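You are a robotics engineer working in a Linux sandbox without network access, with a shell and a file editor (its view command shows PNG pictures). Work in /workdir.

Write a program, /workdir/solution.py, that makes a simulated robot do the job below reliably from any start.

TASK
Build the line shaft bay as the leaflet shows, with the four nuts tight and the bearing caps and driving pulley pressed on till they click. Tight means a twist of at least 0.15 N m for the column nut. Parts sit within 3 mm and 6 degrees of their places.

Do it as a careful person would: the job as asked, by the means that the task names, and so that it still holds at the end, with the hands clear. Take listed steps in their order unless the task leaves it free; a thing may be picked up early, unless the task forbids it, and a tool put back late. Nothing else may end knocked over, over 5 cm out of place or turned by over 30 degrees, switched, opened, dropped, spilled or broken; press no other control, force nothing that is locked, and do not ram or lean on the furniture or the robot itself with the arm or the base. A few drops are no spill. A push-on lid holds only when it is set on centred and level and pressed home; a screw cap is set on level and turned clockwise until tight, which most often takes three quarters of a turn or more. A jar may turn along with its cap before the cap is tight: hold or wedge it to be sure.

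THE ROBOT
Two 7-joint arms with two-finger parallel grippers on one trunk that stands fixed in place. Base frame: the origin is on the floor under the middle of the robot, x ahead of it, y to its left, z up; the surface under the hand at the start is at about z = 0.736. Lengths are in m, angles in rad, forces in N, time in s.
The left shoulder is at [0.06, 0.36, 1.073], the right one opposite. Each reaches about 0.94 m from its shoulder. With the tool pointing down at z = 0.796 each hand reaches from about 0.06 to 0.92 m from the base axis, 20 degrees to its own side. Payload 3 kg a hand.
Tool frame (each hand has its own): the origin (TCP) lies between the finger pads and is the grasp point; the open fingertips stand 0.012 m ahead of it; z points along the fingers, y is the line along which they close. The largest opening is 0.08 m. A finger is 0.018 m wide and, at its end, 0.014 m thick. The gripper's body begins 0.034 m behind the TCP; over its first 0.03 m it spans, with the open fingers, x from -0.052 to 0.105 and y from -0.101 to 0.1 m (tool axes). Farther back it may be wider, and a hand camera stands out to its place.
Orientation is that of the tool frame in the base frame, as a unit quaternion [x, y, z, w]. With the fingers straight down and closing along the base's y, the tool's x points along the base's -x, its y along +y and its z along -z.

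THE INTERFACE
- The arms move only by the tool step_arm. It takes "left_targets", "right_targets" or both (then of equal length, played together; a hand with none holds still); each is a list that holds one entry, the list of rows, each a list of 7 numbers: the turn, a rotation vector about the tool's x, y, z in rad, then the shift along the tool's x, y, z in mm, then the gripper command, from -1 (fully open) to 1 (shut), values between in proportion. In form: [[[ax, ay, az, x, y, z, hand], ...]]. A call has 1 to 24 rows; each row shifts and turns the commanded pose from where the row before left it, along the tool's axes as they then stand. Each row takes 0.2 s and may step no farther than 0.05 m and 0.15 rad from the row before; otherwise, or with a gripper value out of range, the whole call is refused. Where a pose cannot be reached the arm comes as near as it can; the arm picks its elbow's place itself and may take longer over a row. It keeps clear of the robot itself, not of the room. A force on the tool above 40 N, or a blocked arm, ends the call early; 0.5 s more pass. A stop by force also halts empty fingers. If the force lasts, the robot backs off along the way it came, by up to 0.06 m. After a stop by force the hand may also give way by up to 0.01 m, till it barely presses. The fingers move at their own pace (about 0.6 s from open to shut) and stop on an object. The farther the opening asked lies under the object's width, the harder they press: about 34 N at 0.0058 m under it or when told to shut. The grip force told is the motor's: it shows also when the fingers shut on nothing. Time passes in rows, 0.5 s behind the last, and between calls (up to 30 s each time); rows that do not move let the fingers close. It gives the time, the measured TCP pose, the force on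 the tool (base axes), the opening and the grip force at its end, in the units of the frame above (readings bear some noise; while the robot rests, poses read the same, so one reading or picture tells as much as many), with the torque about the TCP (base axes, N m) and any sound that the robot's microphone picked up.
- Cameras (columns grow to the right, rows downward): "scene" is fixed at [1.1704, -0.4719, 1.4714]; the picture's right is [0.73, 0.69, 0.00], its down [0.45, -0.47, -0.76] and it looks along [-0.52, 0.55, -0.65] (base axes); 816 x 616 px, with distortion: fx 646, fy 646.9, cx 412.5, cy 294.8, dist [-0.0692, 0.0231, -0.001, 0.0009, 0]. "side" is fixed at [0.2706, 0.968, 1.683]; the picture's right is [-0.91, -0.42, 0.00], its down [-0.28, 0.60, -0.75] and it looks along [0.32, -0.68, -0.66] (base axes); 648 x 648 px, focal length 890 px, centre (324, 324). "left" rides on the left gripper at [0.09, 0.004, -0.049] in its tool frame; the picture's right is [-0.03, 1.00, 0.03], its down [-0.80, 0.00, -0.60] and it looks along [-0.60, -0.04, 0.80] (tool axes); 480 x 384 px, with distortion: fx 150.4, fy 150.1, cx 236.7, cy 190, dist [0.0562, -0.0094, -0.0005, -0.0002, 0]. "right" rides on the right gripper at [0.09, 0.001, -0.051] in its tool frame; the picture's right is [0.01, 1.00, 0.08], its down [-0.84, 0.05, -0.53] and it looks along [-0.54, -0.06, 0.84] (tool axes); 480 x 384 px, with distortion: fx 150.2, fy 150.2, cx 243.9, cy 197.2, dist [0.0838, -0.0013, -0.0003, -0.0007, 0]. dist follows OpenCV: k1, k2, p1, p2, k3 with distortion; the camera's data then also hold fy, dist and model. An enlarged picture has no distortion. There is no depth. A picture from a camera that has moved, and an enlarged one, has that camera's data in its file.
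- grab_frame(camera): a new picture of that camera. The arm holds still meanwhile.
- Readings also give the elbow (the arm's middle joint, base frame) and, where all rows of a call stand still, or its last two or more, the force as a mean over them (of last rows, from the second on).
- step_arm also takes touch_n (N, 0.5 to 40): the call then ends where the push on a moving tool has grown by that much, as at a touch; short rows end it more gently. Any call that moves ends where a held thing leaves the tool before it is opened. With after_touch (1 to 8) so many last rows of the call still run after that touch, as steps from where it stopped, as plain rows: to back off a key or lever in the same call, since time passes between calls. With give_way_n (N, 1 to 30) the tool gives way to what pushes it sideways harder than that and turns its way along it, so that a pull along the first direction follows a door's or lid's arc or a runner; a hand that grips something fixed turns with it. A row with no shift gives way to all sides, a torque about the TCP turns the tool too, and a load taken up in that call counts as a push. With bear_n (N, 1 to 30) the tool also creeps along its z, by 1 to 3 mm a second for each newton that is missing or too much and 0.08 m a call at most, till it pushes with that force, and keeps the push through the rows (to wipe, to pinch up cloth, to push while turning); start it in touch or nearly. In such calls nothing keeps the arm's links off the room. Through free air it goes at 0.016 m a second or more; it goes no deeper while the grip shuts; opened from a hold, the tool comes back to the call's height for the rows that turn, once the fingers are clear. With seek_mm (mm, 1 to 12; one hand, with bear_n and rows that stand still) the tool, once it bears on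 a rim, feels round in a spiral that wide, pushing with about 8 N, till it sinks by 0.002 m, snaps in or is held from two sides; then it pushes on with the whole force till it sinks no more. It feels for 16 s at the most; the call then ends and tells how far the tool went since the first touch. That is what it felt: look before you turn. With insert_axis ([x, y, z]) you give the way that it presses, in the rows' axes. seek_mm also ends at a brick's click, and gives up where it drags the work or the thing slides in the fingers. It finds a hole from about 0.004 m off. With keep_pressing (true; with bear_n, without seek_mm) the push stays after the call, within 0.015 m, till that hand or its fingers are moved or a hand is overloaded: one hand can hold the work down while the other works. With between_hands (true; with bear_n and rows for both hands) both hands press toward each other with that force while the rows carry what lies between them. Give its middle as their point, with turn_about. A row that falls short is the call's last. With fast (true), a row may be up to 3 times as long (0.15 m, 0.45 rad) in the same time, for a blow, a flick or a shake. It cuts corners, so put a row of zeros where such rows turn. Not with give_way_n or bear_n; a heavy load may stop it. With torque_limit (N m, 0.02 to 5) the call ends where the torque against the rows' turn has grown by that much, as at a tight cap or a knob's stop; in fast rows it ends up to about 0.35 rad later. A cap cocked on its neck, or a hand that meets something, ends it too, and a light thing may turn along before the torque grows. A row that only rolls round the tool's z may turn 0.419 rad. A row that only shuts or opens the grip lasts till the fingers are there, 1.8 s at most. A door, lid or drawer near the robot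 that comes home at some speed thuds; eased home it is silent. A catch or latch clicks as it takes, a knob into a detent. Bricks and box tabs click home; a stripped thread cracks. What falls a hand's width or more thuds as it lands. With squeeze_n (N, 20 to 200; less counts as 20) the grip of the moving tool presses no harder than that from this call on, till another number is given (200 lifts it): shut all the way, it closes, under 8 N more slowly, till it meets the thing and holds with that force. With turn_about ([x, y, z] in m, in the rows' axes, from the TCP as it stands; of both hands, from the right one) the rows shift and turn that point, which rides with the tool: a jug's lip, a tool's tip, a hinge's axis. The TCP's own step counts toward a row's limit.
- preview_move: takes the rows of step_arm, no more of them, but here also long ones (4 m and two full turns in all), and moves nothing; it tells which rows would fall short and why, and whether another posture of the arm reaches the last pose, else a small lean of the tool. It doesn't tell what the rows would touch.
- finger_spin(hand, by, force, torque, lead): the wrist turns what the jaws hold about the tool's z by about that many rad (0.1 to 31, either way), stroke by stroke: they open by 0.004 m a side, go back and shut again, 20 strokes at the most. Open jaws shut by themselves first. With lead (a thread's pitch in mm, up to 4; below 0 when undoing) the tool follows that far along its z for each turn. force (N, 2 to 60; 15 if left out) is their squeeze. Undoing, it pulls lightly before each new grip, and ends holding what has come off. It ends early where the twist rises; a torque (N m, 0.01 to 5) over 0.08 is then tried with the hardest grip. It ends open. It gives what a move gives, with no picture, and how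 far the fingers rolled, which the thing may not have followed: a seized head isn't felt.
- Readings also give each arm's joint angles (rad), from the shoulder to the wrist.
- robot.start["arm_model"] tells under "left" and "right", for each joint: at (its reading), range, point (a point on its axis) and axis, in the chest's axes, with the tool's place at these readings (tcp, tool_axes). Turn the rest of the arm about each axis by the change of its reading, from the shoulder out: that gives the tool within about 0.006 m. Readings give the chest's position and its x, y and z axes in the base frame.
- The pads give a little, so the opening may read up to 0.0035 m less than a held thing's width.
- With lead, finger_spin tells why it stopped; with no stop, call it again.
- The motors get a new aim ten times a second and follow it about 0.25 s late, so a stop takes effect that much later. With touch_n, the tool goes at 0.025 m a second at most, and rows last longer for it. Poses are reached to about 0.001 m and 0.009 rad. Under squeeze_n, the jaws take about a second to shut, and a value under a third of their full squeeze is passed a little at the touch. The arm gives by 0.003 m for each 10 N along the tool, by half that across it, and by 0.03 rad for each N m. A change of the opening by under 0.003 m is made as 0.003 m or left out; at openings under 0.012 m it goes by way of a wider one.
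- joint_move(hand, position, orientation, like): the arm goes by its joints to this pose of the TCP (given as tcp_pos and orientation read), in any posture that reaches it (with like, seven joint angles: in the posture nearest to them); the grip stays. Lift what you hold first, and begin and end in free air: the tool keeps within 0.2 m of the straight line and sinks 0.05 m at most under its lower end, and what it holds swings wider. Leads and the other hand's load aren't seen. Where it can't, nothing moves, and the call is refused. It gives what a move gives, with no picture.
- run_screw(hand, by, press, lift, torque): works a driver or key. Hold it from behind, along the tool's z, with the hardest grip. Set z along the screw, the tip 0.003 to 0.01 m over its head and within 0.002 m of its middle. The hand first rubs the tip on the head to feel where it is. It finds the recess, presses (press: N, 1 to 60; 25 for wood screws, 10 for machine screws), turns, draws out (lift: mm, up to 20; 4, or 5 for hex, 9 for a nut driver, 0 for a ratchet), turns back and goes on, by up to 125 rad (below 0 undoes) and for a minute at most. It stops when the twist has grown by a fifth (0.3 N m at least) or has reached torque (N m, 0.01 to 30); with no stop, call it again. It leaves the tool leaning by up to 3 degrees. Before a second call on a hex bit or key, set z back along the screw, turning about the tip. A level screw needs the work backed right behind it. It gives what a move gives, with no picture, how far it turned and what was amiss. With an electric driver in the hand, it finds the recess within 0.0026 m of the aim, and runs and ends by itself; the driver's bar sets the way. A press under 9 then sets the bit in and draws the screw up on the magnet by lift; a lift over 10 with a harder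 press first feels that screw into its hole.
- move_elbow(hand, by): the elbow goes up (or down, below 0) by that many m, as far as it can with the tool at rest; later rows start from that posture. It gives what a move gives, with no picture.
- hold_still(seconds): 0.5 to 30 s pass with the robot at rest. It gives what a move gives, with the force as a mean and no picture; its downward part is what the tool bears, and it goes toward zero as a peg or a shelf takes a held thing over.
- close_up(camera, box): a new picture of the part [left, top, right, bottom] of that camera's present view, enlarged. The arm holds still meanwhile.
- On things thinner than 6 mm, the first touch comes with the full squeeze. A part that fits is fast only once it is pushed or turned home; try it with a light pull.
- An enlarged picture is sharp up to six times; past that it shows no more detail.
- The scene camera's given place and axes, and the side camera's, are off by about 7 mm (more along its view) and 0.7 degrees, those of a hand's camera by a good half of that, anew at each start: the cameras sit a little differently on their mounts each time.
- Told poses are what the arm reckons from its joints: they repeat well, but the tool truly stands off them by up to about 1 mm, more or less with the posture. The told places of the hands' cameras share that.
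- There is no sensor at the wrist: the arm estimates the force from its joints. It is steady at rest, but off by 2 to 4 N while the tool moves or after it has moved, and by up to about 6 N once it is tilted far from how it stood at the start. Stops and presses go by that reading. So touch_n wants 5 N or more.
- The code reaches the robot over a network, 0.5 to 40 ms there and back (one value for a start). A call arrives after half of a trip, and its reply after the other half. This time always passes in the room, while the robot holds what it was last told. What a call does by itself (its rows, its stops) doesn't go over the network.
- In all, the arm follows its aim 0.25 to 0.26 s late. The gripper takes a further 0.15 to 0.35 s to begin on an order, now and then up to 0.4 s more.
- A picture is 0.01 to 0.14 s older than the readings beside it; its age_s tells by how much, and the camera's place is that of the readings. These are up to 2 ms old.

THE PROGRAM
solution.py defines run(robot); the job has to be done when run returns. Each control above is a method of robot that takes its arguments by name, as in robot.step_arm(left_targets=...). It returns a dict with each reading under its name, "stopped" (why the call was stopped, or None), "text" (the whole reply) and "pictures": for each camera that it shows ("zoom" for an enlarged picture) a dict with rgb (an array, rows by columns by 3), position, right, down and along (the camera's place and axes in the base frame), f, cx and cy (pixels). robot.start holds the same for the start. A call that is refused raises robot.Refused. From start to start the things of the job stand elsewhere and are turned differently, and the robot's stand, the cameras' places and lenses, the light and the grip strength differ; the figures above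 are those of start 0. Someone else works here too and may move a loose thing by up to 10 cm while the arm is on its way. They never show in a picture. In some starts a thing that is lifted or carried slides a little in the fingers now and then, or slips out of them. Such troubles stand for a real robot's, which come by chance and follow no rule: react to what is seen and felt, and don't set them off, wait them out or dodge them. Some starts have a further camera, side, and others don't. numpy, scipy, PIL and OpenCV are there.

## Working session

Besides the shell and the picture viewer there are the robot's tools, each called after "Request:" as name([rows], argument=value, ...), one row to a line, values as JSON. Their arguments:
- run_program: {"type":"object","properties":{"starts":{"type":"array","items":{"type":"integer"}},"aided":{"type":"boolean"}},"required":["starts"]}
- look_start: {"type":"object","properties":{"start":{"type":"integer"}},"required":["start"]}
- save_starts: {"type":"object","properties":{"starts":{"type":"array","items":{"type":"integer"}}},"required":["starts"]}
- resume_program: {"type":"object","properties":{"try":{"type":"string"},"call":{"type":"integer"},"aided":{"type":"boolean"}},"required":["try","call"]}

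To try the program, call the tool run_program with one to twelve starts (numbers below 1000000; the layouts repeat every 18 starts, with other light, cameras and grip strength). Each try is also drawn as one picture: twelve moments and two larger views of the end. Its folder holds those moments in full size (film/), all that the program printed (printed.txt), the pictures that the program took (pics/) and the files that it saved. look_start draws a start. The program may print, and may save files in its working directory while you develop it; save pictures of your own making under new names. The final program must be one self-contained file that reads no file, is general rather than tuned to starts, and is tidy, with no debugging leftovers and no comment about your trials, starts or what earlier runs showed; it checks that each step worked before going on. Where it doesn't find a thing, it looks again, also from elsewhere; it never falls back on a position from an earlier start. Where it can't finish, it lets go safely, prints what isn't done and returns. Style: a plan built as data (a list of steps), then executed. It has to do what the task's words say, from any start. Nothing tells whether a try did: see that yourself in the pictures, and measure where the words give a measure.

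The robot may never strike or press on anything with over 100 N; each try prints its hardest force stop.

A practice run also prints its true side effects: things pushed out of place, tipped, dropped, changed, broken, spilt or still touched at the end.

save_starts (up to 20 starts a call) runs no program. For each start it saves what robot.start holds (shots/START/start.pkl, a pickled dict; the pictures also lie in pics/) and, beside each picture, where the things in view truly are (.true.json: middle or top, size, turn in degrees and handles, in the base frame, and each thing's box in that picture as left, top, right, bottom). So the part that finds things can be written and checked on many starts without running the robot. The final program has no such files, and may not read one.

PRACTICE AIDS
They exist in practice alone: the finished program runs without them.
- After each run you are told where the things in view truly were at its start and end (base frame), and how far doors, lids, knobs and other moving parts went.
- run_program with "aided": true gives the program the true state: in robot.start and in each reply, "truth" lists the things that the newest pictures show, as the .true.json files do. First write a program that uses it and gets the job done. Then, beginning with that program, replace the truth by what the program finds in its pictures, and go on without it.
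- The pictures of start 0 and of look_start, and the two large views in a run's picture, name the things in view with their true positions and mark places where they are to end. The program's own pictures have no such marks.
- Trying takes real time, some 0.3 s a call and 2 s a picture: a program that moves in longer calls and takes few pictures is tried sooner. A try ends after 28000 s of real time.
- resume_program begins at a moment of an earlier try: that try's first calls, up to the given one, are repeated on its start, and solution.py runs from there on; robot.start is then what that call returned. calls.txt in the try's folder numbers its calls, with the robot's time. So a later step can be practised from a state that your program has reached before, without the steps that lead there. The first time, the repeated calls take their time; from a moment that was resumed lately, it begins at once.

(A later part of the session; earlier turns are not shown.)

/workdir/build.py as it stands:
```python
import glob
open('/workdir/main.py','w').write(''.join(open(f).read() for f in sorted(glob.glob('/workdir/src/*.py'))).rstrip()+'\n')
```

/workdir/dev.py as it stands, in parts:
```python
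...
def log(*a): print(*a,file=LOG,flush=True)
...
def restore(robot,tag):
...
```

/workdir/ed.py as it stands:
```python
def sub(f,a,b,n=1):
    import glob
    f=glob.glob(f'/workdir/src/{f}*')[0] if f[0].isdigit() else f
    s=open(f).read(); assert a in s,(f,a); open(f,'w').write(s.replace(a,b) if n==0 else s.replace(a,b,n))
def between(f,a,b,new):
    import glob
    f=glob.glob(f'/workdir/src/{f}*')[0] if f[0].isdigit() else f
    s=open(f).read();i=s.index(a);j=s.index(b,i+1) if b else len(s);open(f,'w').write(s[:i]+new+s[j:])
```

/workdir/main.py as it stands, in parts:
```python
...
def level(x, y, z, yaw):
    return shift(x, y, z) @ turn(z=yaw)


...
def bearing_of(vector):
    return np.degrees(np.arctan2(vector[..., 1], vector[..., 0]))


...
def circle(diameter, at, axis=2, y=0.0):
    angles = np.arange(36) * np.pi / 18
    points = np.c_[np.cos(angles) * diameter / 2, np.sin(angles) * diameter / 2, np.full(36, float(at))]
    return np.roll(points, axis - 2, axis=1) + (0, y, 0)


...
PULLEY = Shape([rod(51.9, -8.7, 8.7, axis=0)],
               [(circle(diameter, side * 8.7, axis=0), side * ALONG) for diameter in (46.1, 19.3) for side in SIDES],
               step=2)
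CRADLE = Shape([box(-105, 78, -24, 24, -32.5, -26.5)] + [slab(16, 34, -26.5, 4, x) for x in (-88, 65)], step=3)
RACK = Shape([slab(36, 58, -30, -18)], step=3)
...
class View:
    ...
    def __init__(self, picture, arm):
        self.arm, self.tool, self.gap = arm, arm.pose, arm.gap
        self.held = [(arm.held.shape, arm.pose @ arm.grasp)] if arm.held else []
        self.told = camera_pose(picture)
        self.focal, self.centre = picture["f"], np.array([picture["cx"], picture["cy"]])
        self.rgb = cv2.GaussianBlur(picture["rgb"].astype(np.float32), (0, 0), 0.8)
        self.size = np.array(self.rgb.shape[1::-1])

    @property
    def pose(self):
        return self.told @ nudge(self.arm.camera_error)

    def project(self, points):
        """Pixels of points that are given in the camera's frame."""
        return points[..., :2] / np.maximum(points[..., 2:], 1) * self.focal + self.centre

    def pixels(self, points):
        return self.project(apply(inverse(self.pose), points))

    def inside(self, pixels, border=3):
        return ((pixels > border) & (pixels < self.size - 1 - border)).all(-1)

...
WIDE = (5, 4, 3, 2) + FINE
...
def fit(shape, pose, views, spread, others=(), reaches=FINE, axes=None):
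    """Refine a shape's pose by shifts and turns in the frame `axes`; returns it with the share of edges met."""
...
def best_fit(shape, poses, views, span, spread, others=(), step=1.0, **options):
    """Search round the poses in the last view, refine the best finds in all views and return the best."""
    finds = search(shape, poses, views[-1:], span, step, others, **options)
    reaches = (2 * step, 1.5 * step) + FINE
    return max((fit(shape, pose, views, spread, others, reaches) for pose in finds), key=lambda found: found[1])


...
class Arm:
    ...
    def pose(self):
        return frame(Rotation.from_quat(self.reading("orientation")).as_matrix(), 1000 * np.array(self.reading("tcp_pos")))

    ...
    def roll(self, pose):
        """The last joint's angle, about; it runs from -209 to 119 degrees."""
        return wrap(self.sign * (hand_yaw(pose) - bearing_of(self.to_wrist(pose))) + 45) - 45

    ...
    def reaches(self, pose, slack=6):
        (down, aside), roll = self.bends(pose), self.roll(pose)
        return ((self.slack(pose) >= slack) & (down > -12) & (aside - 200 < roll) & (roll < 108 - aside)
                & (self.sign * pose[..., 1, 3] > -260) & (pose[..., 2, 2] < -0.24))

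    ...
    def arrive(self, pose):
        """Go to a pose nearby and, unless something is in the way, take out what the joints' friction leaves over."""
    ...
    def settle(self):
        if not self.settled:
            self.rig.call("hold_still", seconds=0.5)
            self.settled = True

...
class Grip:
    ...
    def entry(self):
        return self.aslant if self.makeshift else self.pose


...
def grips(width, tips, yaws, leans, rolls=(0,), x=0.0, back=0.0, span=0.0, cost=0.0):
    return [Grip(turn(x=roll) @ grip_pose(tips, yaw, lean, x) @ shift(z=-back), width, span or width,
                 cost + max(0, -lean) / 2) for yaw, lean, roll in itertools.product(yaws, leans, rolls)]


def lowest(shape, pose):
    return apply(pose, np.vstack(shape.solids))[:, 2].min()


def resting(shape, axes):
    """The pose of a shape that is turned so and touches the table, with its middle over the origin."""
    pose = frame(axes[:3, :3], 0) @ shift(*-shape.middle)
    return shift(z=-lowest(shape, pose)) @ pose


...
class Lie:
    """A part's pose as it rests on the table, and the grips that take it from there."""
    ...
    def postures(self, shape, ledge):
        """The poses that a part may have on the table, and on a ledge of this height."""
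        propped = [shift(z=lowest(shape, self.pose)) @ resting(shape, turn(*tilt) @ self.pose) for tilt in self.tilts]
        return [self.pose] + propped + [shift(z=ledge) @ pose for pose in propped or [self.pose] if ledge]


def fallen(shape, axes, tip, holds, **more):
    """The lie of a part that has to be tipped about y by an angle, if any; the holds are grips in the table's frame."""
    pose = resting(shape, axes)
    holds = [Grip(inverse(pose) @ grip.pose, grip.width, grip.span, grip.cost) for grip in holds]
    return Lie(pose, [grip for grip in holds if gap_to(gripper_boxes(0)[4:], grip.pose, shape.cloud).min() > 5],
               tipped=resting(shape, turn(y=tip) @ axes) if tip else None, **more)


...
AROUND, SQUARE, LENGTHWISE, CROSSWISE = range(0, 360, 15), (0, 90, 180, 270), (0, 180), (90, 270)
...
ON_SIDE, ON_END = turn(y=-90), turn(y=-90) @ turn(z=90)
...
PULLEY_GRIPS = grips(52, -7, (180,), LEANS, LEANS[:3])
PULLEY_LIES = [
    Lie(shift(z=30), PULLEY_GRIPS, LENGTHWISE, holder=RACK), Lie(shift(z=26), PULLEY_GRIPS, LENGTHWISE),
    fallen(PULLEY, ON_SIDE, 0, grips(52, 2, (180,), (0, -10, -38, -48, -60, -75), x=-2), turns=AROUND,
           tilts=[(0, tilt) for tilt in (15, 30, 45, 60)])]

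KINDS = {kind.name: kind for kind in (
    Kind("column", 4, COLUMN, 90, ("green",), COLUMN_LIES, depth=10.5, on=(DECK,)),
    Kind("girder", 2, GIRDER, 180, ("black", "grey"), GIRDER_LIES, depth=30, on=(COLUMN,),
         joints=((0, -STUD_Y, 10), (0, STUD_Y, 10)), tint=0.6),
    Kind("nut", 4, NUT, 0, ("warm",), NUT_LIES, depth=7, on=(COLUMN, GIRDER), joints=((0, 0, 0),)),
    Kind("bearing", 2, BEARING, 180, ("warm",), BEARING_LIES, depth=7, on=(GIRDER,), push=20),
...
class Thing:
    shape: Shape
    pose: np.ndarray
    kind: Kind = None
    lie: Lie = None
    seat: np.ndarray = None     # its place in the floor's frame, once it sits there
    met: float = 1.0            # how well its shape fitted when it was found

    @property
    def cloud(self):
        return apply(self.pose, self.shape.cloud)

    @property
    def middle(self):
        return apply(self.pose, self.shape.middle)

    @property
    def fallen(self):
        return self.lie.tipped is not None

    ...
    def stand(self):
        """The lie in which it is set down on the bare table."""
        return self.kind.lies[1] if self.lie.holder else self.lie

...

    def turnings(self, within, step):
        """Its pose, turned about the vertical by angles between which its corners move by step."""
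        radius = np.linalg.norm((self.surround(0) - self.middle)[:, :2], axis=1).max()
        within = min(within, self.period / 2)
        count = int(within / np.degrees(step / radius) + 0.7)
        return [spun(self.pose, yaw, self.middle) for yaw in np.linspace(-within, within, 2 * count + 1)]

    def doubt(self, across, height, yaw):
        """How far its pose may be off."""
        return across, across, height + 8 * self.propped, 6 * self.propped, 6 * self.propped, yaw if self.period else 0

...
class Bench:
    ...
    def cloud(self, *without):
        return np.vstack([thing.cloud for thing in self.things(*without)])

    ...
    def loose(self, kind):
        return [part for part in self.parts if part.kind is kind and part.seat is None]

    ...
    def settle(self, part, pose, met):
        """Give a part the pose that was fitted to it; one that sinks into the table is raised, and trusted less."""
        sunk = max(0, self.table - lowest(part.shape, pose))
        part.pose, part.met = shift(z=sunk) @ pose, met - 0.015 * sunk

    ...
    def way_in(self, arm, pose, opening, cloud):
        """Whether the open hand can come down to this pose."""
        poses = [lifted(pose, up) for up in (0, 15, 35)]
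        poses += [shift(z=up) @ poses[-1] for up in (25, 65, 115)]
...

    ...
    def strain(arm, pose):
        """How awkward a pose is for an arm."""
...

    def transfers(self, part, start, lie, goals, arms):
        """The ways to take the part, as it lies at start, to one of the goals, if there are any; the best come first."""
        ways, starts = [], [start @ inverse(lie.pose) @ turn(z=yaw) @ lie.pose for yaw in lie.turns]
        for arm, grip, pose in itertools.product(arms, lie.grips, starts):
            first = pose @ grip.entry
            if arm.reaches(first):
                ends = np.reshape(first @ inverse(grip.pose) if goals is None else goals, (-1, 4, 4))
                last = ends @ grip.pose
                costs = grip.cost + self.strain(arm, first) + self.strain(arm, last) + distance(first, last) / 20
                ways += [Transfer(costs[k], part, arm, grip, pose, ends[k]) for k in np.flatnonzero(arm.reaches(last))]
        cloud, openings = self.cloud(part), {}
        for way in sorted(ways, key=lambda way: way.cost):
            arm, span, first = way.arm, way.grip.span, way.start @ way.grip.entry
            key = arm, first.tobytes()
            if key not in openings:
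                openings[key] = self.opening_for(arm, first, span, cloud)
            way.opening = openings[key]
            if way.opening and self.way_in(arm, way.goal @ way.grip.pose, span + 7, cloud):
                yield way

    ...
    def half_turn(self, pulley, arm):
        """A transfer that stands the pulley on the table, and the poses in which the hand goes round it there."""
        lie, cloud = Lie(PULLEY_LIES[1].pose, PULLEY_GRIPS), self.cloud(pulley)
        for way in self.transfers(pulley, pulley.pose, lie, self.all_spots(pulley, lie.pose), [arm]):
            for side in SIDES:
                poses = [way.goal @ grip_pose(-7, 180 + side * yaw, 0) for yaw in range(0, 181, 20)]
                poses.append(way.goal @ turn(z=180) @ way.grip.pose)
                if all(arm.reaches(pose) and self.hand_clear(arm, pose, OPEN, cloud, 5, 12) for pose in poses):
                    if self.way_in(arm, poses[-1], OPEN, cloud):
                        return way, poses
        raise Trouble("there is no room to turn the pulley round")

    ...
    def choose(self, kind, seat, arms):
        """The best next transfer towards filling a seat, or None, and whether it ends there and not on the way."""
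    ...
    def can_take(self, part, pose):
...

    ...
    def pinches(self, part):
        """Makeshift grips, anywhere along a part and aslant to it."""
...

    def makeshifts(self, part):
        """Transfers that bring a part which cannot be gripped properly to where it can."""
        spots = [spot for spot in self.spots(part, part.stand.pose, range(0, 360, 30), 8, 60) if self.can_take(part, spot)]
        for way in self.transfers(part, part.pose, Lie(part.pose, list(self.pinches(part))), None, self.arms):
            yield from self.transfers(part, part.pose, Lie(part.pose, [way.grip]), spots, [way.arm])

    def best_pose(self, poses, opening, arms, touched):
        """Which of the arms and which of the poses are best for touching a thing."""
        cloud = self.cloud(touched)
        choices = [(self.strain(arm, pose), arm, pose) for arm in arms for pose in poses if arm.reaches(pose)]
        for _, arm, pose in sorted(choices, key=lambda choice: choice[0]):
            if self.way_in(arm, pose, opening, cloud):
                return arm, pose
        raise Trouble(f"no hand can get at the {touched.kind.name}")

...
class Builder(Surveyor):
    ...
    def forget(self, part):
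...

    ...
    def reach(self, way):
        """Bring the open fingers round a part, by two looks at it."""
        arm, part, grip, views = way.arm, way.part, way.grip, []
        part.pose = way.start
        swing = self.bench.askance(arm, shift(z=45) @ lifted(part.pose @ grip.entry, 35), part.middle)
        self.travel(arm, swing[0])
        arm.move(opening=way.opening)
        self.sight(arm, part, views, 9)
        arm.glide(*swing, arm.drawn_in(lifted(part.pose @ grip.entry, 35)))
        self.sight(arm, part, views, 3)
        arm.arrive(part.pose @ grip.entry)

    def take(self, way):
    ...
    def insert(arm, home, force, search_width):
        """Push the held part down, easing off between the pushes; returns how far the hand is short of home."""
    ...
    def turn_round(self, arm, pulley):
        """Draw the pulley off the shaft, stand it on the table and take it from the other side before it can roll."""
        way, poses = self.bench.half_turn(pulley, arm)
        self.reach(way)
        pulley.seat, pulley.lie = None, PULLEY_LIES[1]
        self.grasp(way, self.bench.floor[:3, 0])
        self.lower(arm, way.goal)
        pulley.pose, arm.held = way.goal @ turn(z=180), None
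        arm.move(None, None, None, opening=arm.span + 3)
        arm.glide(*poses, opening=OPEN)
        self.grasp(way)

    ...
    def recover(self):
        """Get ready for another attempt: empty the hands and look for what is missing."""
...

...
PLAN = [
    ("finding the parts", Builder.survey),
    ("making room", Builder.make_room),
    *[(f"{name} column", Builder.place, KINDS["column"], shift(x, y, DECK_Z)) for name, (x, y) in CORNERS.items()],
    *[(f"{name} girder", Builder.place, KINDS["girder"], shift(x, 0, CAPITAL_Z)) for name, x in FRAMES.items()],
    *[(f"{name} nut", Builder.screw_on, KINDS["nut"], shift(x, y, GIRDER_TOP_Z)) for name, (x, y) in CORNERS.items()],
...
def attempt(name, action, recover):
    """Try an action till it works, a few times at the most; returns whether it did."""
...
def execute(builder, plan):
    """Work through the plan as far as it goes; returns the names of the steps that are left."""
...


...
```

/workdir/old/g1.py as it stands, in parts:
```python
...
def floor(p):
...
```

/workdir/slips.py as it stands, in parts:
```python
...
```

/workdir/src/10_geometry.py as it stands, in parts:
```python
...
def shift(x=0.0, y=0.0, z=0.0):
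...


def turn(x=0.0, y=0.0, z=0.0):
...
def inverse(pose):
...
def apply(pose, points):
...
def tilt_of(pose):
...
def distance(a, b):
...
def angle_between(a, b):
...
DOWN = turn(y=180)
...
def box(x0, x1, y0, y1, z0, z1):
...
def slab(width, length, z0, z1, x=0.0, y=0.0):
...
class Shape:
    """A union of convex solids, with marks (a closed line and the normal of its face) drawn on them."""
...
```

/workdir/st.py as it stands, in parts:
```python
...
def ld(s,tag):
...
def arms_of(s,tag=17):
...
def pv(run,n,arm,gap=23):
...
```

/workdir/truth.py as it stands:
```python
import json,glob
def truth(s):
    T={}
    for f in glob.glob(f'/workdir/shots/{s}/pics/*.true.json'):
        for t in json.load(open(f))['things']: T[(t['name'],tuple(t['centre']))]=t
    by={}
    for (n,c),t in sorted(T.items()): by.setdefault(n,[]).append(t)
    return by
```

```bash
cd /workdir && cat ed.py; head -30 src/10_geometry.py; cat > e_.py <<'E'
from ed import *
sub('20',"CRADLE = Shape([box(-105, 78, -24, 24, -32.5, -26.5)] + [slab(16, 34, -26.5, 4, x) for x in (-88, 65)], step=3)",
 "CRADLE = Shape([box(-111, 81, -25, 25, -32.5, -26.5)] + [slab(16, 34, -26.5, 4, x) for x in (-91, 65)], step=3)")
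sub('50',"""    Lie(shift(z=30), PULLEY_GRIPS, LENGTHWISE, holder=RACK), Lie(shift(z=26), PULLEY_GRIPS, LENGTHWISE),
    fallen(PULLEY, ON_SIDE, 0, grips(52, 2, (180,), (0, -10, -38, -48, -60, -75), x=-2), turns=AROUND,
           tilts=[(0, tilt) for tilt in (15, 30, 45, 60)])]""",
"""    Lie(shift(z=30), PULLEY_GRIPS, holder=RACK), Lie(shift(z=26), PULLEY_GRIPS),
    fallen(PULLEY, ON_SIDE, 0, grips(52, 2, (180,), (0, -10, -38, -48, -60, -75, -90), x=-2), turns=AROUND,
           tilts=[(0, tilt) for tilt in (15, 30, 45, 60, 75)])]""")
sub('50',"""    met: float = 1.0            # how well its shape fitted when it was found
""","""    met: float = 1.0            # how well its shape fitted when it was found
    keyed: bool = False         # whether it is known which way round it goes on
    barred: tuple = ()          # the tool's poses at it that the hand did not get to
""")
sub('50',"""    def turnings(self, within, step):""","""    @property
    def flips(self):
        \"\"\"The turns that exchange its faces, as long as they count as alike.\"\"\"
        return LENGTHWISE if self.shape is PULLEY and not self.keyed else (0,)

    def turnings(self, within, step):""")
sub('50',"""        ways, starts = [], [start @ inverse(lie.pose) @ turn(z=yaw) @ lie.pose for yaw in lie.turns]
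""","""        ways, rest = [], start @ inverse(lie.pose)
        starts = [rest @ turn(z=yaw) @ lie.pose @ turn(z=flip) for yaw in lie.turns for flip in part.flips]
""")
sub('50',"""                costs = grip.cost + self.strain(arm, first) + self.strain(arm, last) + distance(first, last) / 20
""","""                costs = grip.cost + self.strain(arm, first) + self.strain(arm, last) + distance(first, last) / 20
                costs += 60 * sum(distance(first, other) + angle_between(first, other) < 25 for other in part.barred)
""")
sub('50',"""        lie, cloud = Lie(PULLEY_LIES[1].pose, PULLEY_GRIPS), self.cloud(pulley)
""","""        lie, cloud = PULLEY_LIES[1], self.cloud(pulley)
""")
sub('70',"""        arm.arrive(part.pose @ grip.entry)
""","""        part.barred += (part.pose @ grip.entry,)
        arm.arrive(part.barred[-1])
        part.barred = ()
""")
sub('70',"""        way, poses = self.bench.half_turn(pulley, arm)
""","""        pulley.keyed = True
        way, poses = self.bench.half_turn(pulley, arm)
""")
E
python3 e_.py && python3 build.py && cat > t48.py <<'E'
from st import *
B,b=ld(132,17);A=arms_of(132);run='052_start132'
K=KINDS['pulley']
views=[pv(run,n,A['r'],80) for n in (1104,1107)]
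gs=[Thing(K.shape,shift(753,-195,b.table)@pose,K,lie) for lie in K.lies for pose in lie.postures(K.shape,0)]
for part in gs:
    part.pose,part.met=best_fit(part.shape,part.turnings(180,3.3),views[:1],24,part.doubt(3,.5,5),[],1.65)
    b.settle(part,*fit(part.shape,part.pose,views,part.doubt(6,.5,5),[],WIDE))
print([f'{g.met:.2f}/{tilt_of(g.pose@inverse(g.lie.pose)):.0f}' for g in gs])
p=max(gs,key=lambda g:g.met);print(p.pose[:3,3],p.pose[:3,0],lowest(p.shape,p.pose)-b.table, apply(inverse(b.floor),p.pose[:3,3]))
b.parts=[q for q in b.parts if q.kind is not K]+[p]
t0=time.time()
w,d=b.choose(K,shift(25)@PLAN[17][3],b.arms[1:]);print(time.time()-t0)
print(w.cost,d,w.grip.makeshift,tilt_of(w.start@w.grip.pose@DOWN),tilt_of(w.goal@w.grip.pose@DOWN))
E
python3 t48.py
```

```text
def sub(f,a,b,n=1):
    import glob
    f=glob.glob(f'/workdir/src/{f}*')[0] if f[0].isdigit() else f
    s=open(f).read(); assert a in s,(f,a); open(f,'w').write(s.replace(a,b) if n==0 else s.replace(a,b,n))
def between(f,a,b,new):
    import glob
    f=glob.glob(f'/workdir/src/{f}*')[0] if f[0].isdigit() else f
    s=open(f).read();i=s.index(a);j=s.index(b,i+1) if b else len(s);open(f,'w').write(s[:i]+new+s[j:])
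"""Build the line shaft bay as its leaflet shows.

The hand cameras are calibrated against the finger pads and the bay floor. Every part is then found by
fitting a model of its edges to enlarged pictures: on the table, in the fingers and in its place.
PLAN, at the end of the file, lists the steps. Lengths are in mm and angles in degrees throughout.
"""
import contextlib
import copy
import itertools
from collections import Counter
from dataclasses import dataclass

import cv2
import numpy as np
from scipy.spatial import ConvexHull
from scipy.spatial.distance import cdist
from scipy.spatial.transform import Rotation


class Trouble(Exception):
    """A move or a step did not come out as it should."""


class Blocked(Trouble):
    """An arm has met something that was not to be in its way."""


# ---------------------------------------------------------------- poses (4 x 4 matrices)

def frame(axes, origin):
['0.36/0', '0.36/0', '0.27/0', '0.25/14', '0.31/37', '0.78/52', '0.78/52', '0.21/76']
[ 770.6 -216.5  769.4] [0.1 0.8 0.6] 0.0 [167.5   4.1  25.8]
23.692452669143677Traceback (most recent call last):
  File "/workdir/t48.py", line 14, in <module>
    print(w.cost,d,w.grip.makeshift,tilt_of(w.start@w.grip.pose@DOWN),tilt_of(w.goal@w.grip.pose@DOWN))
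          ^^^^^^
AttributeError: 'NoneType' object has no attribute 'cost'
```

```bash
cd /workdir && cat >> t48.py <<'E'
E
sed -i '/^t0=time.time()/,$d' t48.py && cat >> t48.py <<'E'
pickle.dump(p.pose,open('data/p132.pkl','wb'))
print('can_take',b.can_take(p,p.pose),len(p.lie.grips))
arm=b.arms[1]
for w in b.transfers(p,p.pose,p.lie,None,[arm]):
    T=w.start@w.grip.pose;print(round(w.cost),[k for k,g in enumerate(p.lie.grips) if g is w.grip],T[:3,2],T[:3,0],round(arm.roll(T)))
goals=[b.floor@shift(25)@PLAN[17][3]@s for s in K.symmetries];cloud=b.cloud(p)
for k,g in enumerate(p.lie.grips): print(k,g.pose[:3,2],g.pose[:3,0],[int(arm.reaches(G@g.pose))+2*b.way_in(arm,G@g.pose,59,cloud) for G in goals])
print(PULLEY_GRIPS[0].pose)
E
python3 t48.py
```

```text
['0.36/0', '0.36/0', '0.27/0', '0.25/14', '0.31/37', '0.78/52', '0.78/52', '0.21/76']
[ 770.6 -216.5  769.4] [0.1 0.8 0.6] 0.0 [167.5   4.1  25.8]
can_take False 7
0 [-1.  0.  0.] [-0. -0. -1.] [2, 2, 2, 2, 2, 2, 2, 2, 2, 2, 2]
1 [-1.  -0.  -0.2] [ 0.2 -0.  -1. ] [2, 2, 2, 2, 2, 2, 2, 2, 2, 2, 2]
2 [-0.8 -0.  -0.6] [ 0.6 -0.  -0.8] [2, 2, 3, 3, 3, 3, 3, 3, 3, 3, 3]
3 [-0.7 -0.  -0.7] [ 0.7 -0.  -0.7] [2, 2, 2, 3, 3, 3, 3, 3, 3, 3, 2]
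4 [-0.5 -0.  -0.9] [ 0.9 -0.  -0.5] [2, 2, 2, 3, 3, 3, 3, 3, 3, 3, 2]
5 [-0.3 -0.  -1. ] [ 1.  -0.  -0.3] [2, 2, 2, 3, 3, 3, 3, 3, 3, 3, 2]
6 [-0. -0. -1.] [ 1. -0. -0.] [2, 2, 2, 2, 3, 3, 3, 3, 3, 3, 2]
[[ 1. -0. -0.  0.]
 [-0. -1.  0.  0.]
 [-0.  0. -1.  5.]
 [ 0.  0.  0.  1.]]
```

```bash
cd /workdir; python3 slips.py 032 034 035 041 042 050 052; ls -d runs/032_* runs/034_* runs/035_* runs/041_* runs/042_* runs/050_* runs/052_* | wc -l; cat t37.py; cat t37.sh
```

```text
032_start10 girw24:6s/337/42 | 032_start17 nutw24:4s/1/172 nutw24:3s/1/153 | 032_start18 nutw24:2s/1/25 colw6:4s/1/81 | 032_start34 capw33:6s/310/221 | 034_start37 nutw24:4s/1/145 pulw52:4s/0/174 | 034_start38 girw24:3s/2/118 nutw24:4s/0/205 | 034_start48 girw24:3s/0/138 | 035_start44 colw6:2s/0/25 capw33:3s/1/176 | 035_start45 girw24:1s/1/25 | 035_start46 nutw24:4s/1/204 capw33:3s/1/166 | 035_start52 colw24:1s/0/24 pulw52:23s/71/80 | 035_start58 girw24:5s/143/116 beaw32:4s/0/98 | 035_start66 nutw24:5s/161/26 girw24:5s/1/207 nutw24:4s/1/204 capw33:1s/1/25 | 041_start61 colw24:4s/0/81 colw24:4s/1/82 girw24:7s/246/42 beaw32:5s/137/199 | 041_start64 colw24:1s/0/25 | 041_start70 colw24:5s/120/81 colw24:5s/147/42 | 041_start72 colw6:4s/0/81 | 042_start78 colw24:3s/1/81 | 042_start81 beaw32:5s/133/41 | 042_start84 colw24:1s/1/26 pulw52:22s/156/27 pulw52:9s/86/222 | 050_start127 nutw24:1s/0/24 | 050_start128 colw6:3s/0/81 | 050_start129 colw24:6s/74/156 colw24:2s/0/25 colw24:2s/0/25 capw33:4s/140/26 capw33:4s/94/26 | 052_start127 girw24:4s/0/56 | 052_start132 girw24:4s/1/154 capw33:1s/0/25 pulw52:4s/25/43 | 052_start133 pulw52:3s/25/45 pulw52:8s/434/114 | 052_start137 colw24:4s/1/120 nutw24:7s/251/206 | 052_start139 girw24:4s/1/204 nutw24:3s/1/126 | 
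{'colw24': '12/281', 'colw6': '4/67', 'girw24': '10/234', 'nutw24': '11/335', 'beaw32': '3/168', 'shaw10': '0/70', 'capw33': '7/149', 'pulw52': '7/145', 'colw16': '0/5', 'capw24': '0/1', 'capw16': '0/25', 'beaw16': '0/15', 'colw12.130691734313984': '0/1', 'colw28': '0/3', 'pulw52.50152302025708': '0/1'}
80
"""Monte Carlo: a column topples near its path; can the planner seat all four? usage: t37 first last"""
from st import *
import os,collections
ST=[s for s in range(61,86) if os.path.exists(f'states/{s}_5.pkl')]
def case(sd):
    rng=np.random.default_rng(sd);s=rng.choice(ST);k=rng.integers(2,6)
    B,b=ld(s,k);_,_,K,seat=PLAN[k];w=b.choose(K,seat,b.arms)[0];p=w.part;cloud=b.cloud(p);lie=K.lies[1]
    for _ in range(200):
        q=p.pose[:2,3]+(w.goal[:2,3]-p.pose[:2,3])*rng.uniform(0,.7)**3+rng.normal(0,20,2)
        pose=level(*q,b.table,rng.uniform(0,360))@shift(-rng.uniform(30,80))@lie.pose
        if room_round(K.shape,pose,cloud)>1 and room_round(FLOOR,b.floor,[np.r_[apply(pose,K.shape.middle)[:2],b.table+5]])>0 and covered([CELLS[b.top]])[tuple(((apply(pose,K.shape.middle)[:2]-CELLS[0,0])//4).astype(int))]: break
    p.pose,p.lie=pose,lie
    return b,p,k,s
def solve(b,p,k):
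    out=''
    for k in range(k,6):
        _,_,K,seat=PLAN[k]
        for _ in range(8):
            w,d=b.choose(K,seat,b.arms)
            if not w: return out+'X'
            q=w.part;q.pose=w.goal
            if d: q.seat=seat;out+='.';break
            out+='d' if w.grip.makeshift else 'm' if q is p else 'o'
            if q.fallen and abs(w.goal[2,2]-q.lie.pose[2,2])>.2: return out[:-1]+'t'
        else: return out+'X'
    return out
if __name__=='__main__':
    stat=collections.Counter()
    for sd in eval(sys.argv[1]):
        b,p,k,s=case(sd);m=p.middle;t=time.time();r=solve(b,p,k);stat[r]+=1
        if r[-1]=='X':
            w=b.transfer(p,p.pose,Lie(p.pose,list(b.pinches(p))),None,b.arms)
            print(sd,s,k,m[:2].round(),apply(inverse(b.floor),m)[:2].round(),round(bearing_of(p.pose[:3,2])),r,w and f'pinch{w.grip.width:.0f}',round(time.time()-t),flush=True)
    print(dict(stat))
export OMP_NUM_THREADS=1 OPENBLAS_NUM_THREADS=1; A=$(awk 'NR%2==1{printf $1","}' v/colhard.txt); Bb=$(awk 'NR%2==0{printf $1","}' v/colhard.txt); (timeout 560 python3 t37.py "[$A]" > v/m1.txt & timeout 560 python3 t37.py "[$Bb]" > v/m2.txt; wait); cat v/m1.txt v/m2.txt | grep -v None;  cat v/m1.txt v/m2.txt | grep None | awk '{printf $1" "}'
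```

```bash
cd /workdir && wc -l v/colhard.txt; sh t37.sh; echo; cat v/m1.txt v/m2.txt | grep None; grep -n -A12 "def gripper_boxes" src/*.py; grep -n -A6 "def hand_pose\|def lifted\|def spun\|def level" src/10_geometry.py
```

```text
33 v/colhard.txt
{'.dt': 4, '.X': 3, 'dmt': 4, '.dmt': 2, 'dt': 1, 'X': 3}
{'X': 9, 'dt': 3, '.X': 3, '.dt': 1}
7 69 76 100 106 109 4 17 31 40 45 50 72 77 93 99 101 108 
7 84 4 [939. -76.] [203. 153.] -12 .X None 14
69 62 4 [ 995. -138.] [300. 177.] -8 .X None 13
76 74 5 [970. -89.] [272. 101.] -54 X None 11
100 80 5 [914.  -2.] [153. 119.] -2 X None 12
106 74 5 [ 956. -132.] [309.  75.] -63 X None 12
109 74 4 [885. -46.] [206.  34.] -85 .X None 14
4 79 5 [968.  89.] [-417.   73.] 39 X None 11
17 79 5 [889. -26.] [-281.   47.] -103 X None 11
31 74 5 [954. -84.] [263.  88.] 64 X None 11
40 74 4 [926. -25.] [199.  79.] -43 .X None 14
45 84 4 [926. -30.] [158. 136.] 4 .X None 14
50 80 5 [ 865. -110.] [253.  54.] -95 X None 13
72 84 5 [ 956. -104.] [230. 172.] 78 X None 11
77 62 5 [ 951. -110.] [266. 138.] -65 X None 12
93 84 5 [965. -64.] [190. 177.] 59 X None 12
99 84 4 [913. -28.] [157. 123.] 40 .X None 15
101 68 5 [961.  83.] [-229.  185.] -74 X None 11
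108 61 5 [920. -14.] [-305.   69.] -94 X None 11
src/20_shapes.py:51:def gripper_boxes(gap):
src/20_shapes.py-52-    """The hand as boxes (x0, x1, y0, y1, z0, z1) in the tool frame: pads, fingers, body, camera, wrist."""
src/20_shapes.py-53-    half = gap / 2
src/20_shapes.py-54-    return np.array([(-9, 9, half, half + 14, -6, 12), (-9, 9, -half - 14, -half, -6, 12),
src/20_shapes.py-55-                     (-11, 11, half + 5, half + 27, -34, -8), (-11, 11, -half - 27, -half - 5, -34, -8),
src/20_shapes.py-56-                     (-33, 33, -101, 101, -160, -34), (-52, -33, -20, 20, -90, -45),
src/20_shapes.py-57-                     (33, 110, -20, 20, -85, -35), (-47, 47, -47, 47, -290, -105)], float)
src/20_shapes.py-58-
src/20_shapes.py-59-
src/20_shapes.py-60-def pad_shape(gap):
src/20_shapes.py-61-    """The edges of the finger pads that the hand's own camera sees sharply."""
src/20_shapes.py-62-    lines = np.array([((8.7, 2, 10.3), (8.7, 6.5, 10.3)), ((-8.7, 1.5, -5), (-8.7, 6.5, -5)),
src/20_shapes.py-63-                      ((8.7, 9.43, -4.5), (8.7, 9.43, 9.5)), ((7.7, 8.04, -5.3), (-7.7, 8.04, -5.3))])
49:def level(x, y, z, yaw):
50-    return shift(x, y, z) @ turn(z=yaw)
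51-
52-
53:def spun(pose, yaw, point):
54-    """The pose, turned about the vertical through a point."""
55-    return level(*point, yaw) @ shift(*-point) @ pose
56-
57-
58-def inverse(pose):
59-    return frame(pose[:3, :3].T, -pose[:3, :3].T @ pose[:3, 3])
--
99:def hand_pose(point, yaw, lean=0.0):
100-    """The tool at a point. At yaw 0 its camera is on the robot's side; lean tips the fingers away from it."""
101-    return level(*point, yaw) @ DOWN @ turn(y=-lean)
102-
103-
104:def lifted(pose, height):
105-    """The tool, raised in the plane between its fingers, so that they pass a part without hooking it."""
106-    rise = (0, 0, 1) - pose[2, 1] * pose[:3, 1]
107-    return shift(*height * rise / np.linalg.norm(rise)) @ pose
108-
109-
110-def hand_yaw(pose):
```

```bash
cd /workdir && cat > e_.py <<'E'
from ed import *
sub('50',"(0, -10, -38, -48, -60, -75, -90), x=-2), turns=AROUND,","(0, -10, -38, -48, -60, -75, -90, -105), x=-2), turns=AROUND,")
between('50',"    def makeshifts(self, part):","    def best_pose(",'''    def makeshifts(self, part):
        """Transfers that bring a part which cannot be gripped properly to where it can; if need be, tilted as it is."""
        spots = [spot for spot in self.spots(part, part.stand.pose, range(0, 360, 30), 8, 60) if self.can_take(part, spot)]
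        tilted = [spot @ inverse(part.stand.pose) @ resting(part.shape, part.pose) for spot in spots]
        for way in self.transfers(part, part.pose, Lie(part.pose, list(self.pinches(part))), None, self.arms):
            for goals in (spots, tilted):
                yield from self.transfers(part, way.start, Lie(part.pose, [way.grip]), goals, [way.arm])

''')
E
python3 e_.py && python3 build.py && sed -i '/^pickle.dump/,$d' t48.py && cat >> t48.py <<'E'
def show(w): print(round(w.cost),w.grip.makeshift,'tilts',tilt_of(w.start@w.grip.entry@DOWN).round(),tilt_of(w.goal@w.grip.pose@DOWN).round(),w.goal[:3,3],w.goal[:3,0])
t0=time.time();w,d=b.choose(K,shift(25)@PLAN[17][3],b.arms[1:]);print(time.time()-t0,d);show(w)
t0=time.time();w=next(b.makeshifts(p),None);print(time.time()-t0);show(w)
E
python3 t48.py; grep -l 128 t4*.py; cat t43.py | head -30
```

```text
['0.36/0', '0.36/0', '0.27/0', '0.25/14', '0.31/37', '0.78/52', '0.78/52', '0.21/76']
[ 770.6 -216.5  769.4] [0.1 0.8 0.6] 0.0 [167.5   4.1  25.8]
56.65786051750183 False
31 True tilts 20.0 20.0 [ 588.  -180.   769.4] [0.5 0.6 0.6]
12.789374351501465
31 True tilts 20.0 20.0 [ 588.  -180.   769.4] [0.5 0.6 0.6]
# pocket visibility in the close views of girders
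from st import *
POCKET=Shape([],[(np.array([(-8,s*y,22.6),(8,s*y,22.6)]),UP) for s in SIDES for y in (float(sys.argv[1]),19.4)],step=1)
import os
if not os.path.exists('v/gs.pkl'):
  R=[]
  for run in sorted(glob.glob('runs/04[12679]_*')):
    run=run[5:];s=int(run.split('start')[1]);t=None
    for l in open(f'runs/{run}/log.txt'):
        if l.startswith('  TAKE'):
            m=re.match(r'  TAKE girder (\S+) (\w)\w+ w24 cost\d+ \[(.*?)\] yaw(\S+) tilt(\d+)',l);ns=[]
            t=m if m and int(m[5])<25 else None
        elif t and l.startswith('   fit') and 'sight<reach' in l:
            n=int(l.split()[1][1:])
            if n not in ns: ns.append(n)
            if len(ns)==2:
                A=arms_of(s);B,b=ld(s,1);vs=[pv(run,k,A[t[2]],46) for k in ns];p=[float(x) for x in t[3].split()]
                pose,met=max((best_fit(GIRDER,[level(p[0],p[1],b.table+z,float(t[4])+90+d) for d in (-2,-1,0,1,2)],vs,8,(2,2,1,0,0,3)) for z in (0,6.6)),key=lambda f:f[1])
                R.append((run,s,t[2],ns,pose,met,pose[2,3]-b.table));t=None
  pickle.dump(R,open('v/gs.pkl','wb'))
o=[];ims=[]
for run,s,side,ns,pose,met,z in pickle.load(open('v/gs.pkl','rb')):
    if met<.4: continue
    A=arms_of(s);vs=[pv(run,k,A[side],46) for k in ns]
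    o.append((z>3,round(100*fit(POCKET,pose,vs,(.3,.3,.3,0,0,0))[1]),round(met*100)))
    if len(o)%25==1: ims.append(draw(vs[0],[(POCKET,pose)],2)[200:560,280:680])
for u in (0,1): print(u,sorted(x[1] for x in o if x[0]==u)[:40],sorted(x[2] for x in o if x[0]==u)[:30])
sv(ims[:4],4)
```

```bash
cd /workdir && cat > t49.py <<'E'
"""MC: the pulley falls near the shaft's end."""
from st import *
import os,collections
from scipy.spatial import cKDTree
ST=[s for s in range(119,142) if os.path.exists(f'states/{s}_17.pkl')]
K=KINDS['pulley']
def case(sd):
    rng=np.random.default_rng(sd);s=rng.choice(ST);B,b=ld(s,17);p=b.loose(K)[0];tree=cKDTree(b.cloud(p))
    mode=rng.choice(['flat','rim','prop'],p=[.45,.2,.35])
    for _ in range(5000):
        q=apply(b.floor,(135+rng.normal(0,40),rng.normal(0,45),0));loc=apply(inverse(b.floor),q)
        z=b.table+(20 if abs(loc[0])<120 and abs(loc[1])<84 else 0)
        p.lie=K.lies[1 if mode=='rim' else 2];tilt=rng.uniform(12,70)*(mode=='prop')
        p.pose=level(*q[:2],z,rng.uniform(0,360))@resting(K.shape,turn(y=tilt)@p.lie.pose)
        c=p.cloud;c=c[c[:,2]>z+4];d,i=tree.query(c)
        if d.min()<2: continue
        if mode!='prop': break
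        hi=c[d.argmin()]-p.middle;low=p.cloud[p.cloud[:,2].argmin()]-p.middle
        if d.min()<3.5 and hi[:2]@low[:2]<0: break
    return b,p,s,mode,tilt
if __name__=='__main__':
  for sd in eval(sys.argv[1]):
    b,p,s,mode,tilt=case(sd);t=time.time()
    w,d=b.choose(K,shift(25)@PLAN[17][3],b.arms[1:])
    print(sd,s,mode,round(tilt),apply(inverse(b.floor),p.middle).round(),round(bearing_of((inverse(b.floor)@p.pose)[:3,0])),'X' if not w else 'direct' if d else 'pinch' if w.grip.makeshift else 'relay',round(time.time()-t),flush=True)
E
export OMP_NUM_THREADS=1 OPENBLAS_NUM_THREADS=1; (timeout 550 python3 t49.py "range(0,30)" > v/m1.txt & timeout 550 python3 t49.py "range(30,60)" > v/m2.txt; wait); cat v/m1.txt v/m2.txt | grep -E " X | pinch"; cat v/m1.txt v/m2.txt | wc -l
```

```text
0 138 flat 0 [161.   5.   9.] 62 X 13
2 138 flat 0 [174. -14.   9.] -25 pinch 12
3 138 flat 0 [173.  -9.   9.] 84 pinch 12
5 135 prop 40 [152. -47.  23.] 65 pinch 13
6 129 flat 0 [33. -6. 29.] -141 X 25
7 140 prop 45 [149.  91.  24.] 74 pinch 12
8 136 prop 27 [64. 11. 40.] -27 X 25
9 127 flat 0 [168.  13.   9.] 0 pinch 12
10 137 flat 0 [104.  12.  29.] 122 X 19
11 121 rim 0 [184. -23.  26.] 54 pinch 8
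12 133 prop 69 [148.  92.  27.] -72 pinch 12
13 139 prop 26 [104. -81.  39.] -1 X 22
15 140 prop 27 [165. -33.  20.] 167 pinch 12
16 132 flat 0 [177.  46.   9.] 92 X 14
17 136 flat 0 [120. -36.  29.] 94 X 22
18 139 prop 50 [ 116. -100.   25.] -74 pinch 13
20 139 rim 0 [191.  14.  26.] 105 pinch 8
21 125 rim 0 [158.  29.  26.] 166 pinch 10
22 137 flat 0 [173.  57.   9.] -87 X 15
23 119 rim 0 [171.  27.  26.] -117 pinch 9
24 127 flat 0 [88. -8. 29.] -48 X 21
26 139 flat 0 [181.  70.   9.] -83 pinch 13
28 134 prop 66 [151.  43.  27.] -97 X 14
29 140 rim 0 [147.  -2.  26.] 180 pinch 11
30 121 flat 0 [ 96. -10.  29.] 32 X 19
31 132 flat 0 [159. -44.   9.] 99 X 14
34 120 prop 31 [154.   8.  21.] -68 pinch 12
35 121 rim 0 [181.  33.  26.] 80 pinch 7
36 127 flat 0 [164.   5.   9.] 83 pinch 12
37 122 prop 23 [ 33. -69.  38.] 133 X 28
39 141 rim 0 [152.  86.  26.] -11 pinch 8
40 132 prop 22 [156.  20.  18.] 161 pinch 12
41 134 prop 23 [113. -30.  38.] -16 X 23
42 120 flat 0 [165.  42.   9.] 85 X 13
44 135 flat 0 [168.  10.   9.] 54 pinch 12
47 121 prop 27 [112. -44.  40.] 1 X 22
49 119 rim 0 [171.  23.  26.] 124 pinch 8
50 137 prop 52 [153.  14.  26.] 86 pinch 13
52 141 rim 0 [188. -31.  26.] -104 pinch 9
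53 136 prop 40 [114. -28.  43.] -54 X 26
55 141 prop 46 [154. -65.  25.] -68 pinch 15
56 126 flat 0 [164.  94.   9.] -166 X 15
58 131 prop 56 [152. -13.  26.] -59 pinch 14
59 137 prop 32 [150. -73.  21.] 44 pinch 14
60
```

```bash
cd /workdir && cat > t50.py <<'E'
from t49 import *
ims=[]
for sd in (0,16,22,28,31,42,56,13,17,41,47,10):
    b,p,s,mode,tilt=case(sd);im=np.full((330,400,3),255,np.uint8)
    for c,col in ((b.cloud(p),None),(p.cloud,(0,0,255))):
        q=apply(inverse(b.floor),c)
        for x,y,z in q[q[:,2].argsort()]:
            cv2.circle(im,(int(x+20),int(190-y)),1,col or (int(min(255,z*1.6)),100,60),-1)
    cv2.putText(im,f'{sd} {s} x={p.middle[0]:.0f} y={p.middle[1]:.0f}',(5,320),0,.5,(0,0,0));ims.append(im)
sv(ims,4)
E
python3 t50.py && echo ok
```

```text
ok
```

View /workdir/v/a.png

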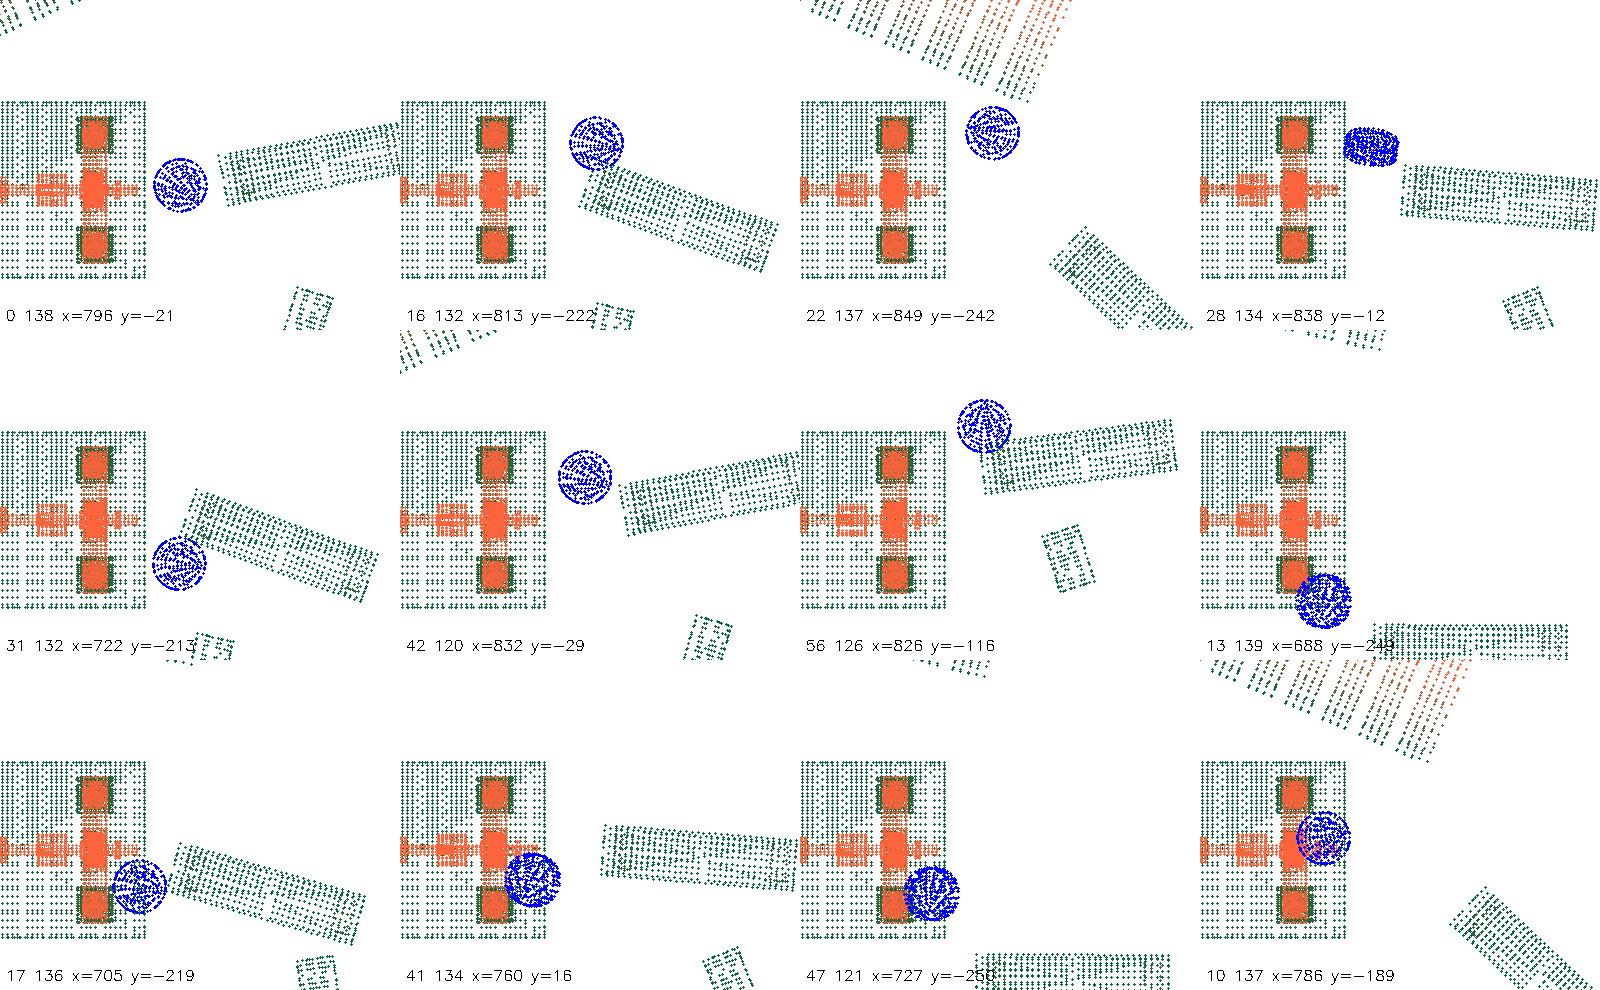

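```bash
cd /workdir && cat > solution.py <<'E'
import sys
sys.path.insert(0,'/workdir')
from dev import *
def run(robot):
    B=restore(robot,'17');N[0]=1097
    def pr(*a): log('!!',*a);print(N[0],*a)
    main.print=pr
    p=B.bench.loose(KINDS['pulley'])[0];p.pose=B.arms[1].pose;B.forget(p)
    B.recover()
    print(execute(B,PLAN[17:]))
    attempt('clear',B.withdraw,B.let_go)
E
sed -n 1095,1100p runs/052_start132/calls.txt | cut -c1-150; cat sol_drop.py
```

```text
1095 1683.5 s hold_still
1096 1683.5 s close_up
1097 1685.1 s step_arm
1098 1687.0 s step_arm
1099 1688.0 s step_arm
1100 1691.5 s step_arm
import sys
sys.path.insert(0,'/workdir')
from dev import *
CH={'girder':.6,'column':.2};LASTSTEP=8;MAXD=4;FORCE=0
def run(robot):
    rng=np.random.default_rng(start_no());go=Surveyor.go;st=dict(n=0,fresh=False);gr=Builder.grasp
    def grasp(self,way,*a):
        gr(self,way,*a);st['fresh']=not way.part.fallen
    def go_(self,arm,goal):
        if arm.held and st['fresh']:
            st['fresh']=False
            if st['n']<MAXD and rng.random()<CH.get(arm.held.kind.name,0):
                st['n']+=1;st['force']=FORCE;legs=self.bench.route(arm,goal);path=legs[0]+legs[1]
                k=1 if rng.random()<.4 else rng.integers(1,len(path)//2+2)
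                arm.glide(*path[:k]);log('  DROP',arm.held.kind.name,arm.pose[:3,3].round())
                arm.move(opening=arm.gap+10)
        go(self,arm,goal)
    Surveyor.go=go_;Builder.grasp=grasp
    main.ATTEMPTS=9
    rt=Bench.right;pn=Bench.pinches
    def right(self,part):
        if st.pop('force',0):
            P=[g for g in pn(self,part) if rng.random()<.02];Bench.pinches=lambda s,p:P
            try: w=next(self.makeshifts(part),None)
            finally: Bench.pinches=pn
            if w: log('   forced',p6(inverse(w.grip.pose)@w.grip.entry),w.grip.pose[:3,3]);return w
        return rt(self,part)
    Bench.right=right
    fp=Surveyor.find_parts
    def find_parts(self):
        try: fp(self)
        except Trouble as e:
            if 'not to be seen' in str(e): raise RuntimeError(str(e))
            raise
    Surveyor.find_parts=find_parts
    B=run_plan(robot,0,LASTSTEP);save(B,'end')
```

Request:
resume_program(try="052_start132", call=1097)

```text
start 132: the program crashed; ended at 2842 s after 594 calls; force stops 0; side effects: none; picture: runs/053_start132/film.png
truly, at the start (base frame, m): bay floor middle [0.751, -0.05, 0.759], turned -85.0 degrees; bay column middle [0.83, 0.154, 0.811], turned -123.0 degrees; bay column middle [0.881, 0.275, 0.811], turned -138.0 degrees; bay column middle [0.913, -0.196, 0.811], turned -66.0 degrees; bay column middle [0.831, -0.217, 0.811], turned -70.0 degrees; bay girder middle [0.703, 0.312, 0.756], turned -85.0 degrees; shaft bearing middle [0.69, 0.176, 0.759], turned -89.0 degrees; bay girder middle [0.735, 0.447, 0.756], turned -69.0 degrees; shaft bearing middle [0.825, 0.197, 0.759], turned -94.0 degrees; line shaft middle [0.746, -0.325, 0.777], turned 165.0 degrees; column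 nut middle [0.558, 0.013, 0.752], turned -113.0 degrees; column nut middle [0.567, 0.086, 0.752], turned -84.0 degrees; column nut middle [0.566, -0.05, 0.752], turned -54.0 degrees; column nut middle [0.584, -0.159, 0.752], turned -92.0 degrees; bearing cap middle [0.725, 0.251, 0.756], turned -88.0 degrees; bearing cap middle [0.564, 0.227, 0.756], turned -99.0 degrees
truly, at the end (base frame, m): bay floor middle [0.751, -0.05, 0.759], turned -85.0 degrees; bay column middle [0.798, 0.03, 0.831], turned -85.0 degrees; bay column middle [0.689, 0.019, 0.831], turned -176.0 degrees; bay column middle [0.703, -0.132, 0.831], turned 4.0 degrees; bay column middle [0.813, -0.121, 0.831], turned -86.0 degrees; bay girder middle [0.745, 0.024, 0.881], turned -84.0 degrees; shaft bearing middle [0.744, 0.024, 0.9], turned -85.0 degrees; bay girder middle [0.758, -0.128, 0.881], turned 96.0 degrees; shaft bearing middle [0.758, -0.129, 0.9], turned -84.0 degrees; line shaft middle [0.752, -0.068, 0.902], turned -174.0 degrees; column nut middle [0.689, 0.019, 0.893], turned -143.0 degrees; column nut middle [0.798, 0.03, 0.893], turned -100.0 degrees; column nut middle [0.703, -0.133, 0.893], turned -86.0 degrees; column nut middle [0.813, -0.123, 0.893], turned -137.0 degrees; bearing cap middle [0.744, 0.024, 0.92], turned -84.0 degrees; bearing cap middle [0.758, -0.129, 0.92], turned -85.0 degrees
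Traceback (most recent call last):
  File "solution.py", line 9, in run
    B.recover()
    ~~~~~~~~~^^
  File "/workdir/main.py", line 1995, in recover
    self.find_parts()
    ~~~~~~~~~~~~~~~^^
  File "/workdir/main.py", line 1503, in find_parts
    raise Trouble(f"a {self.bench.missing()[0].name} is not to be seen")
main.Trouble: a pulley is not to be seen
```

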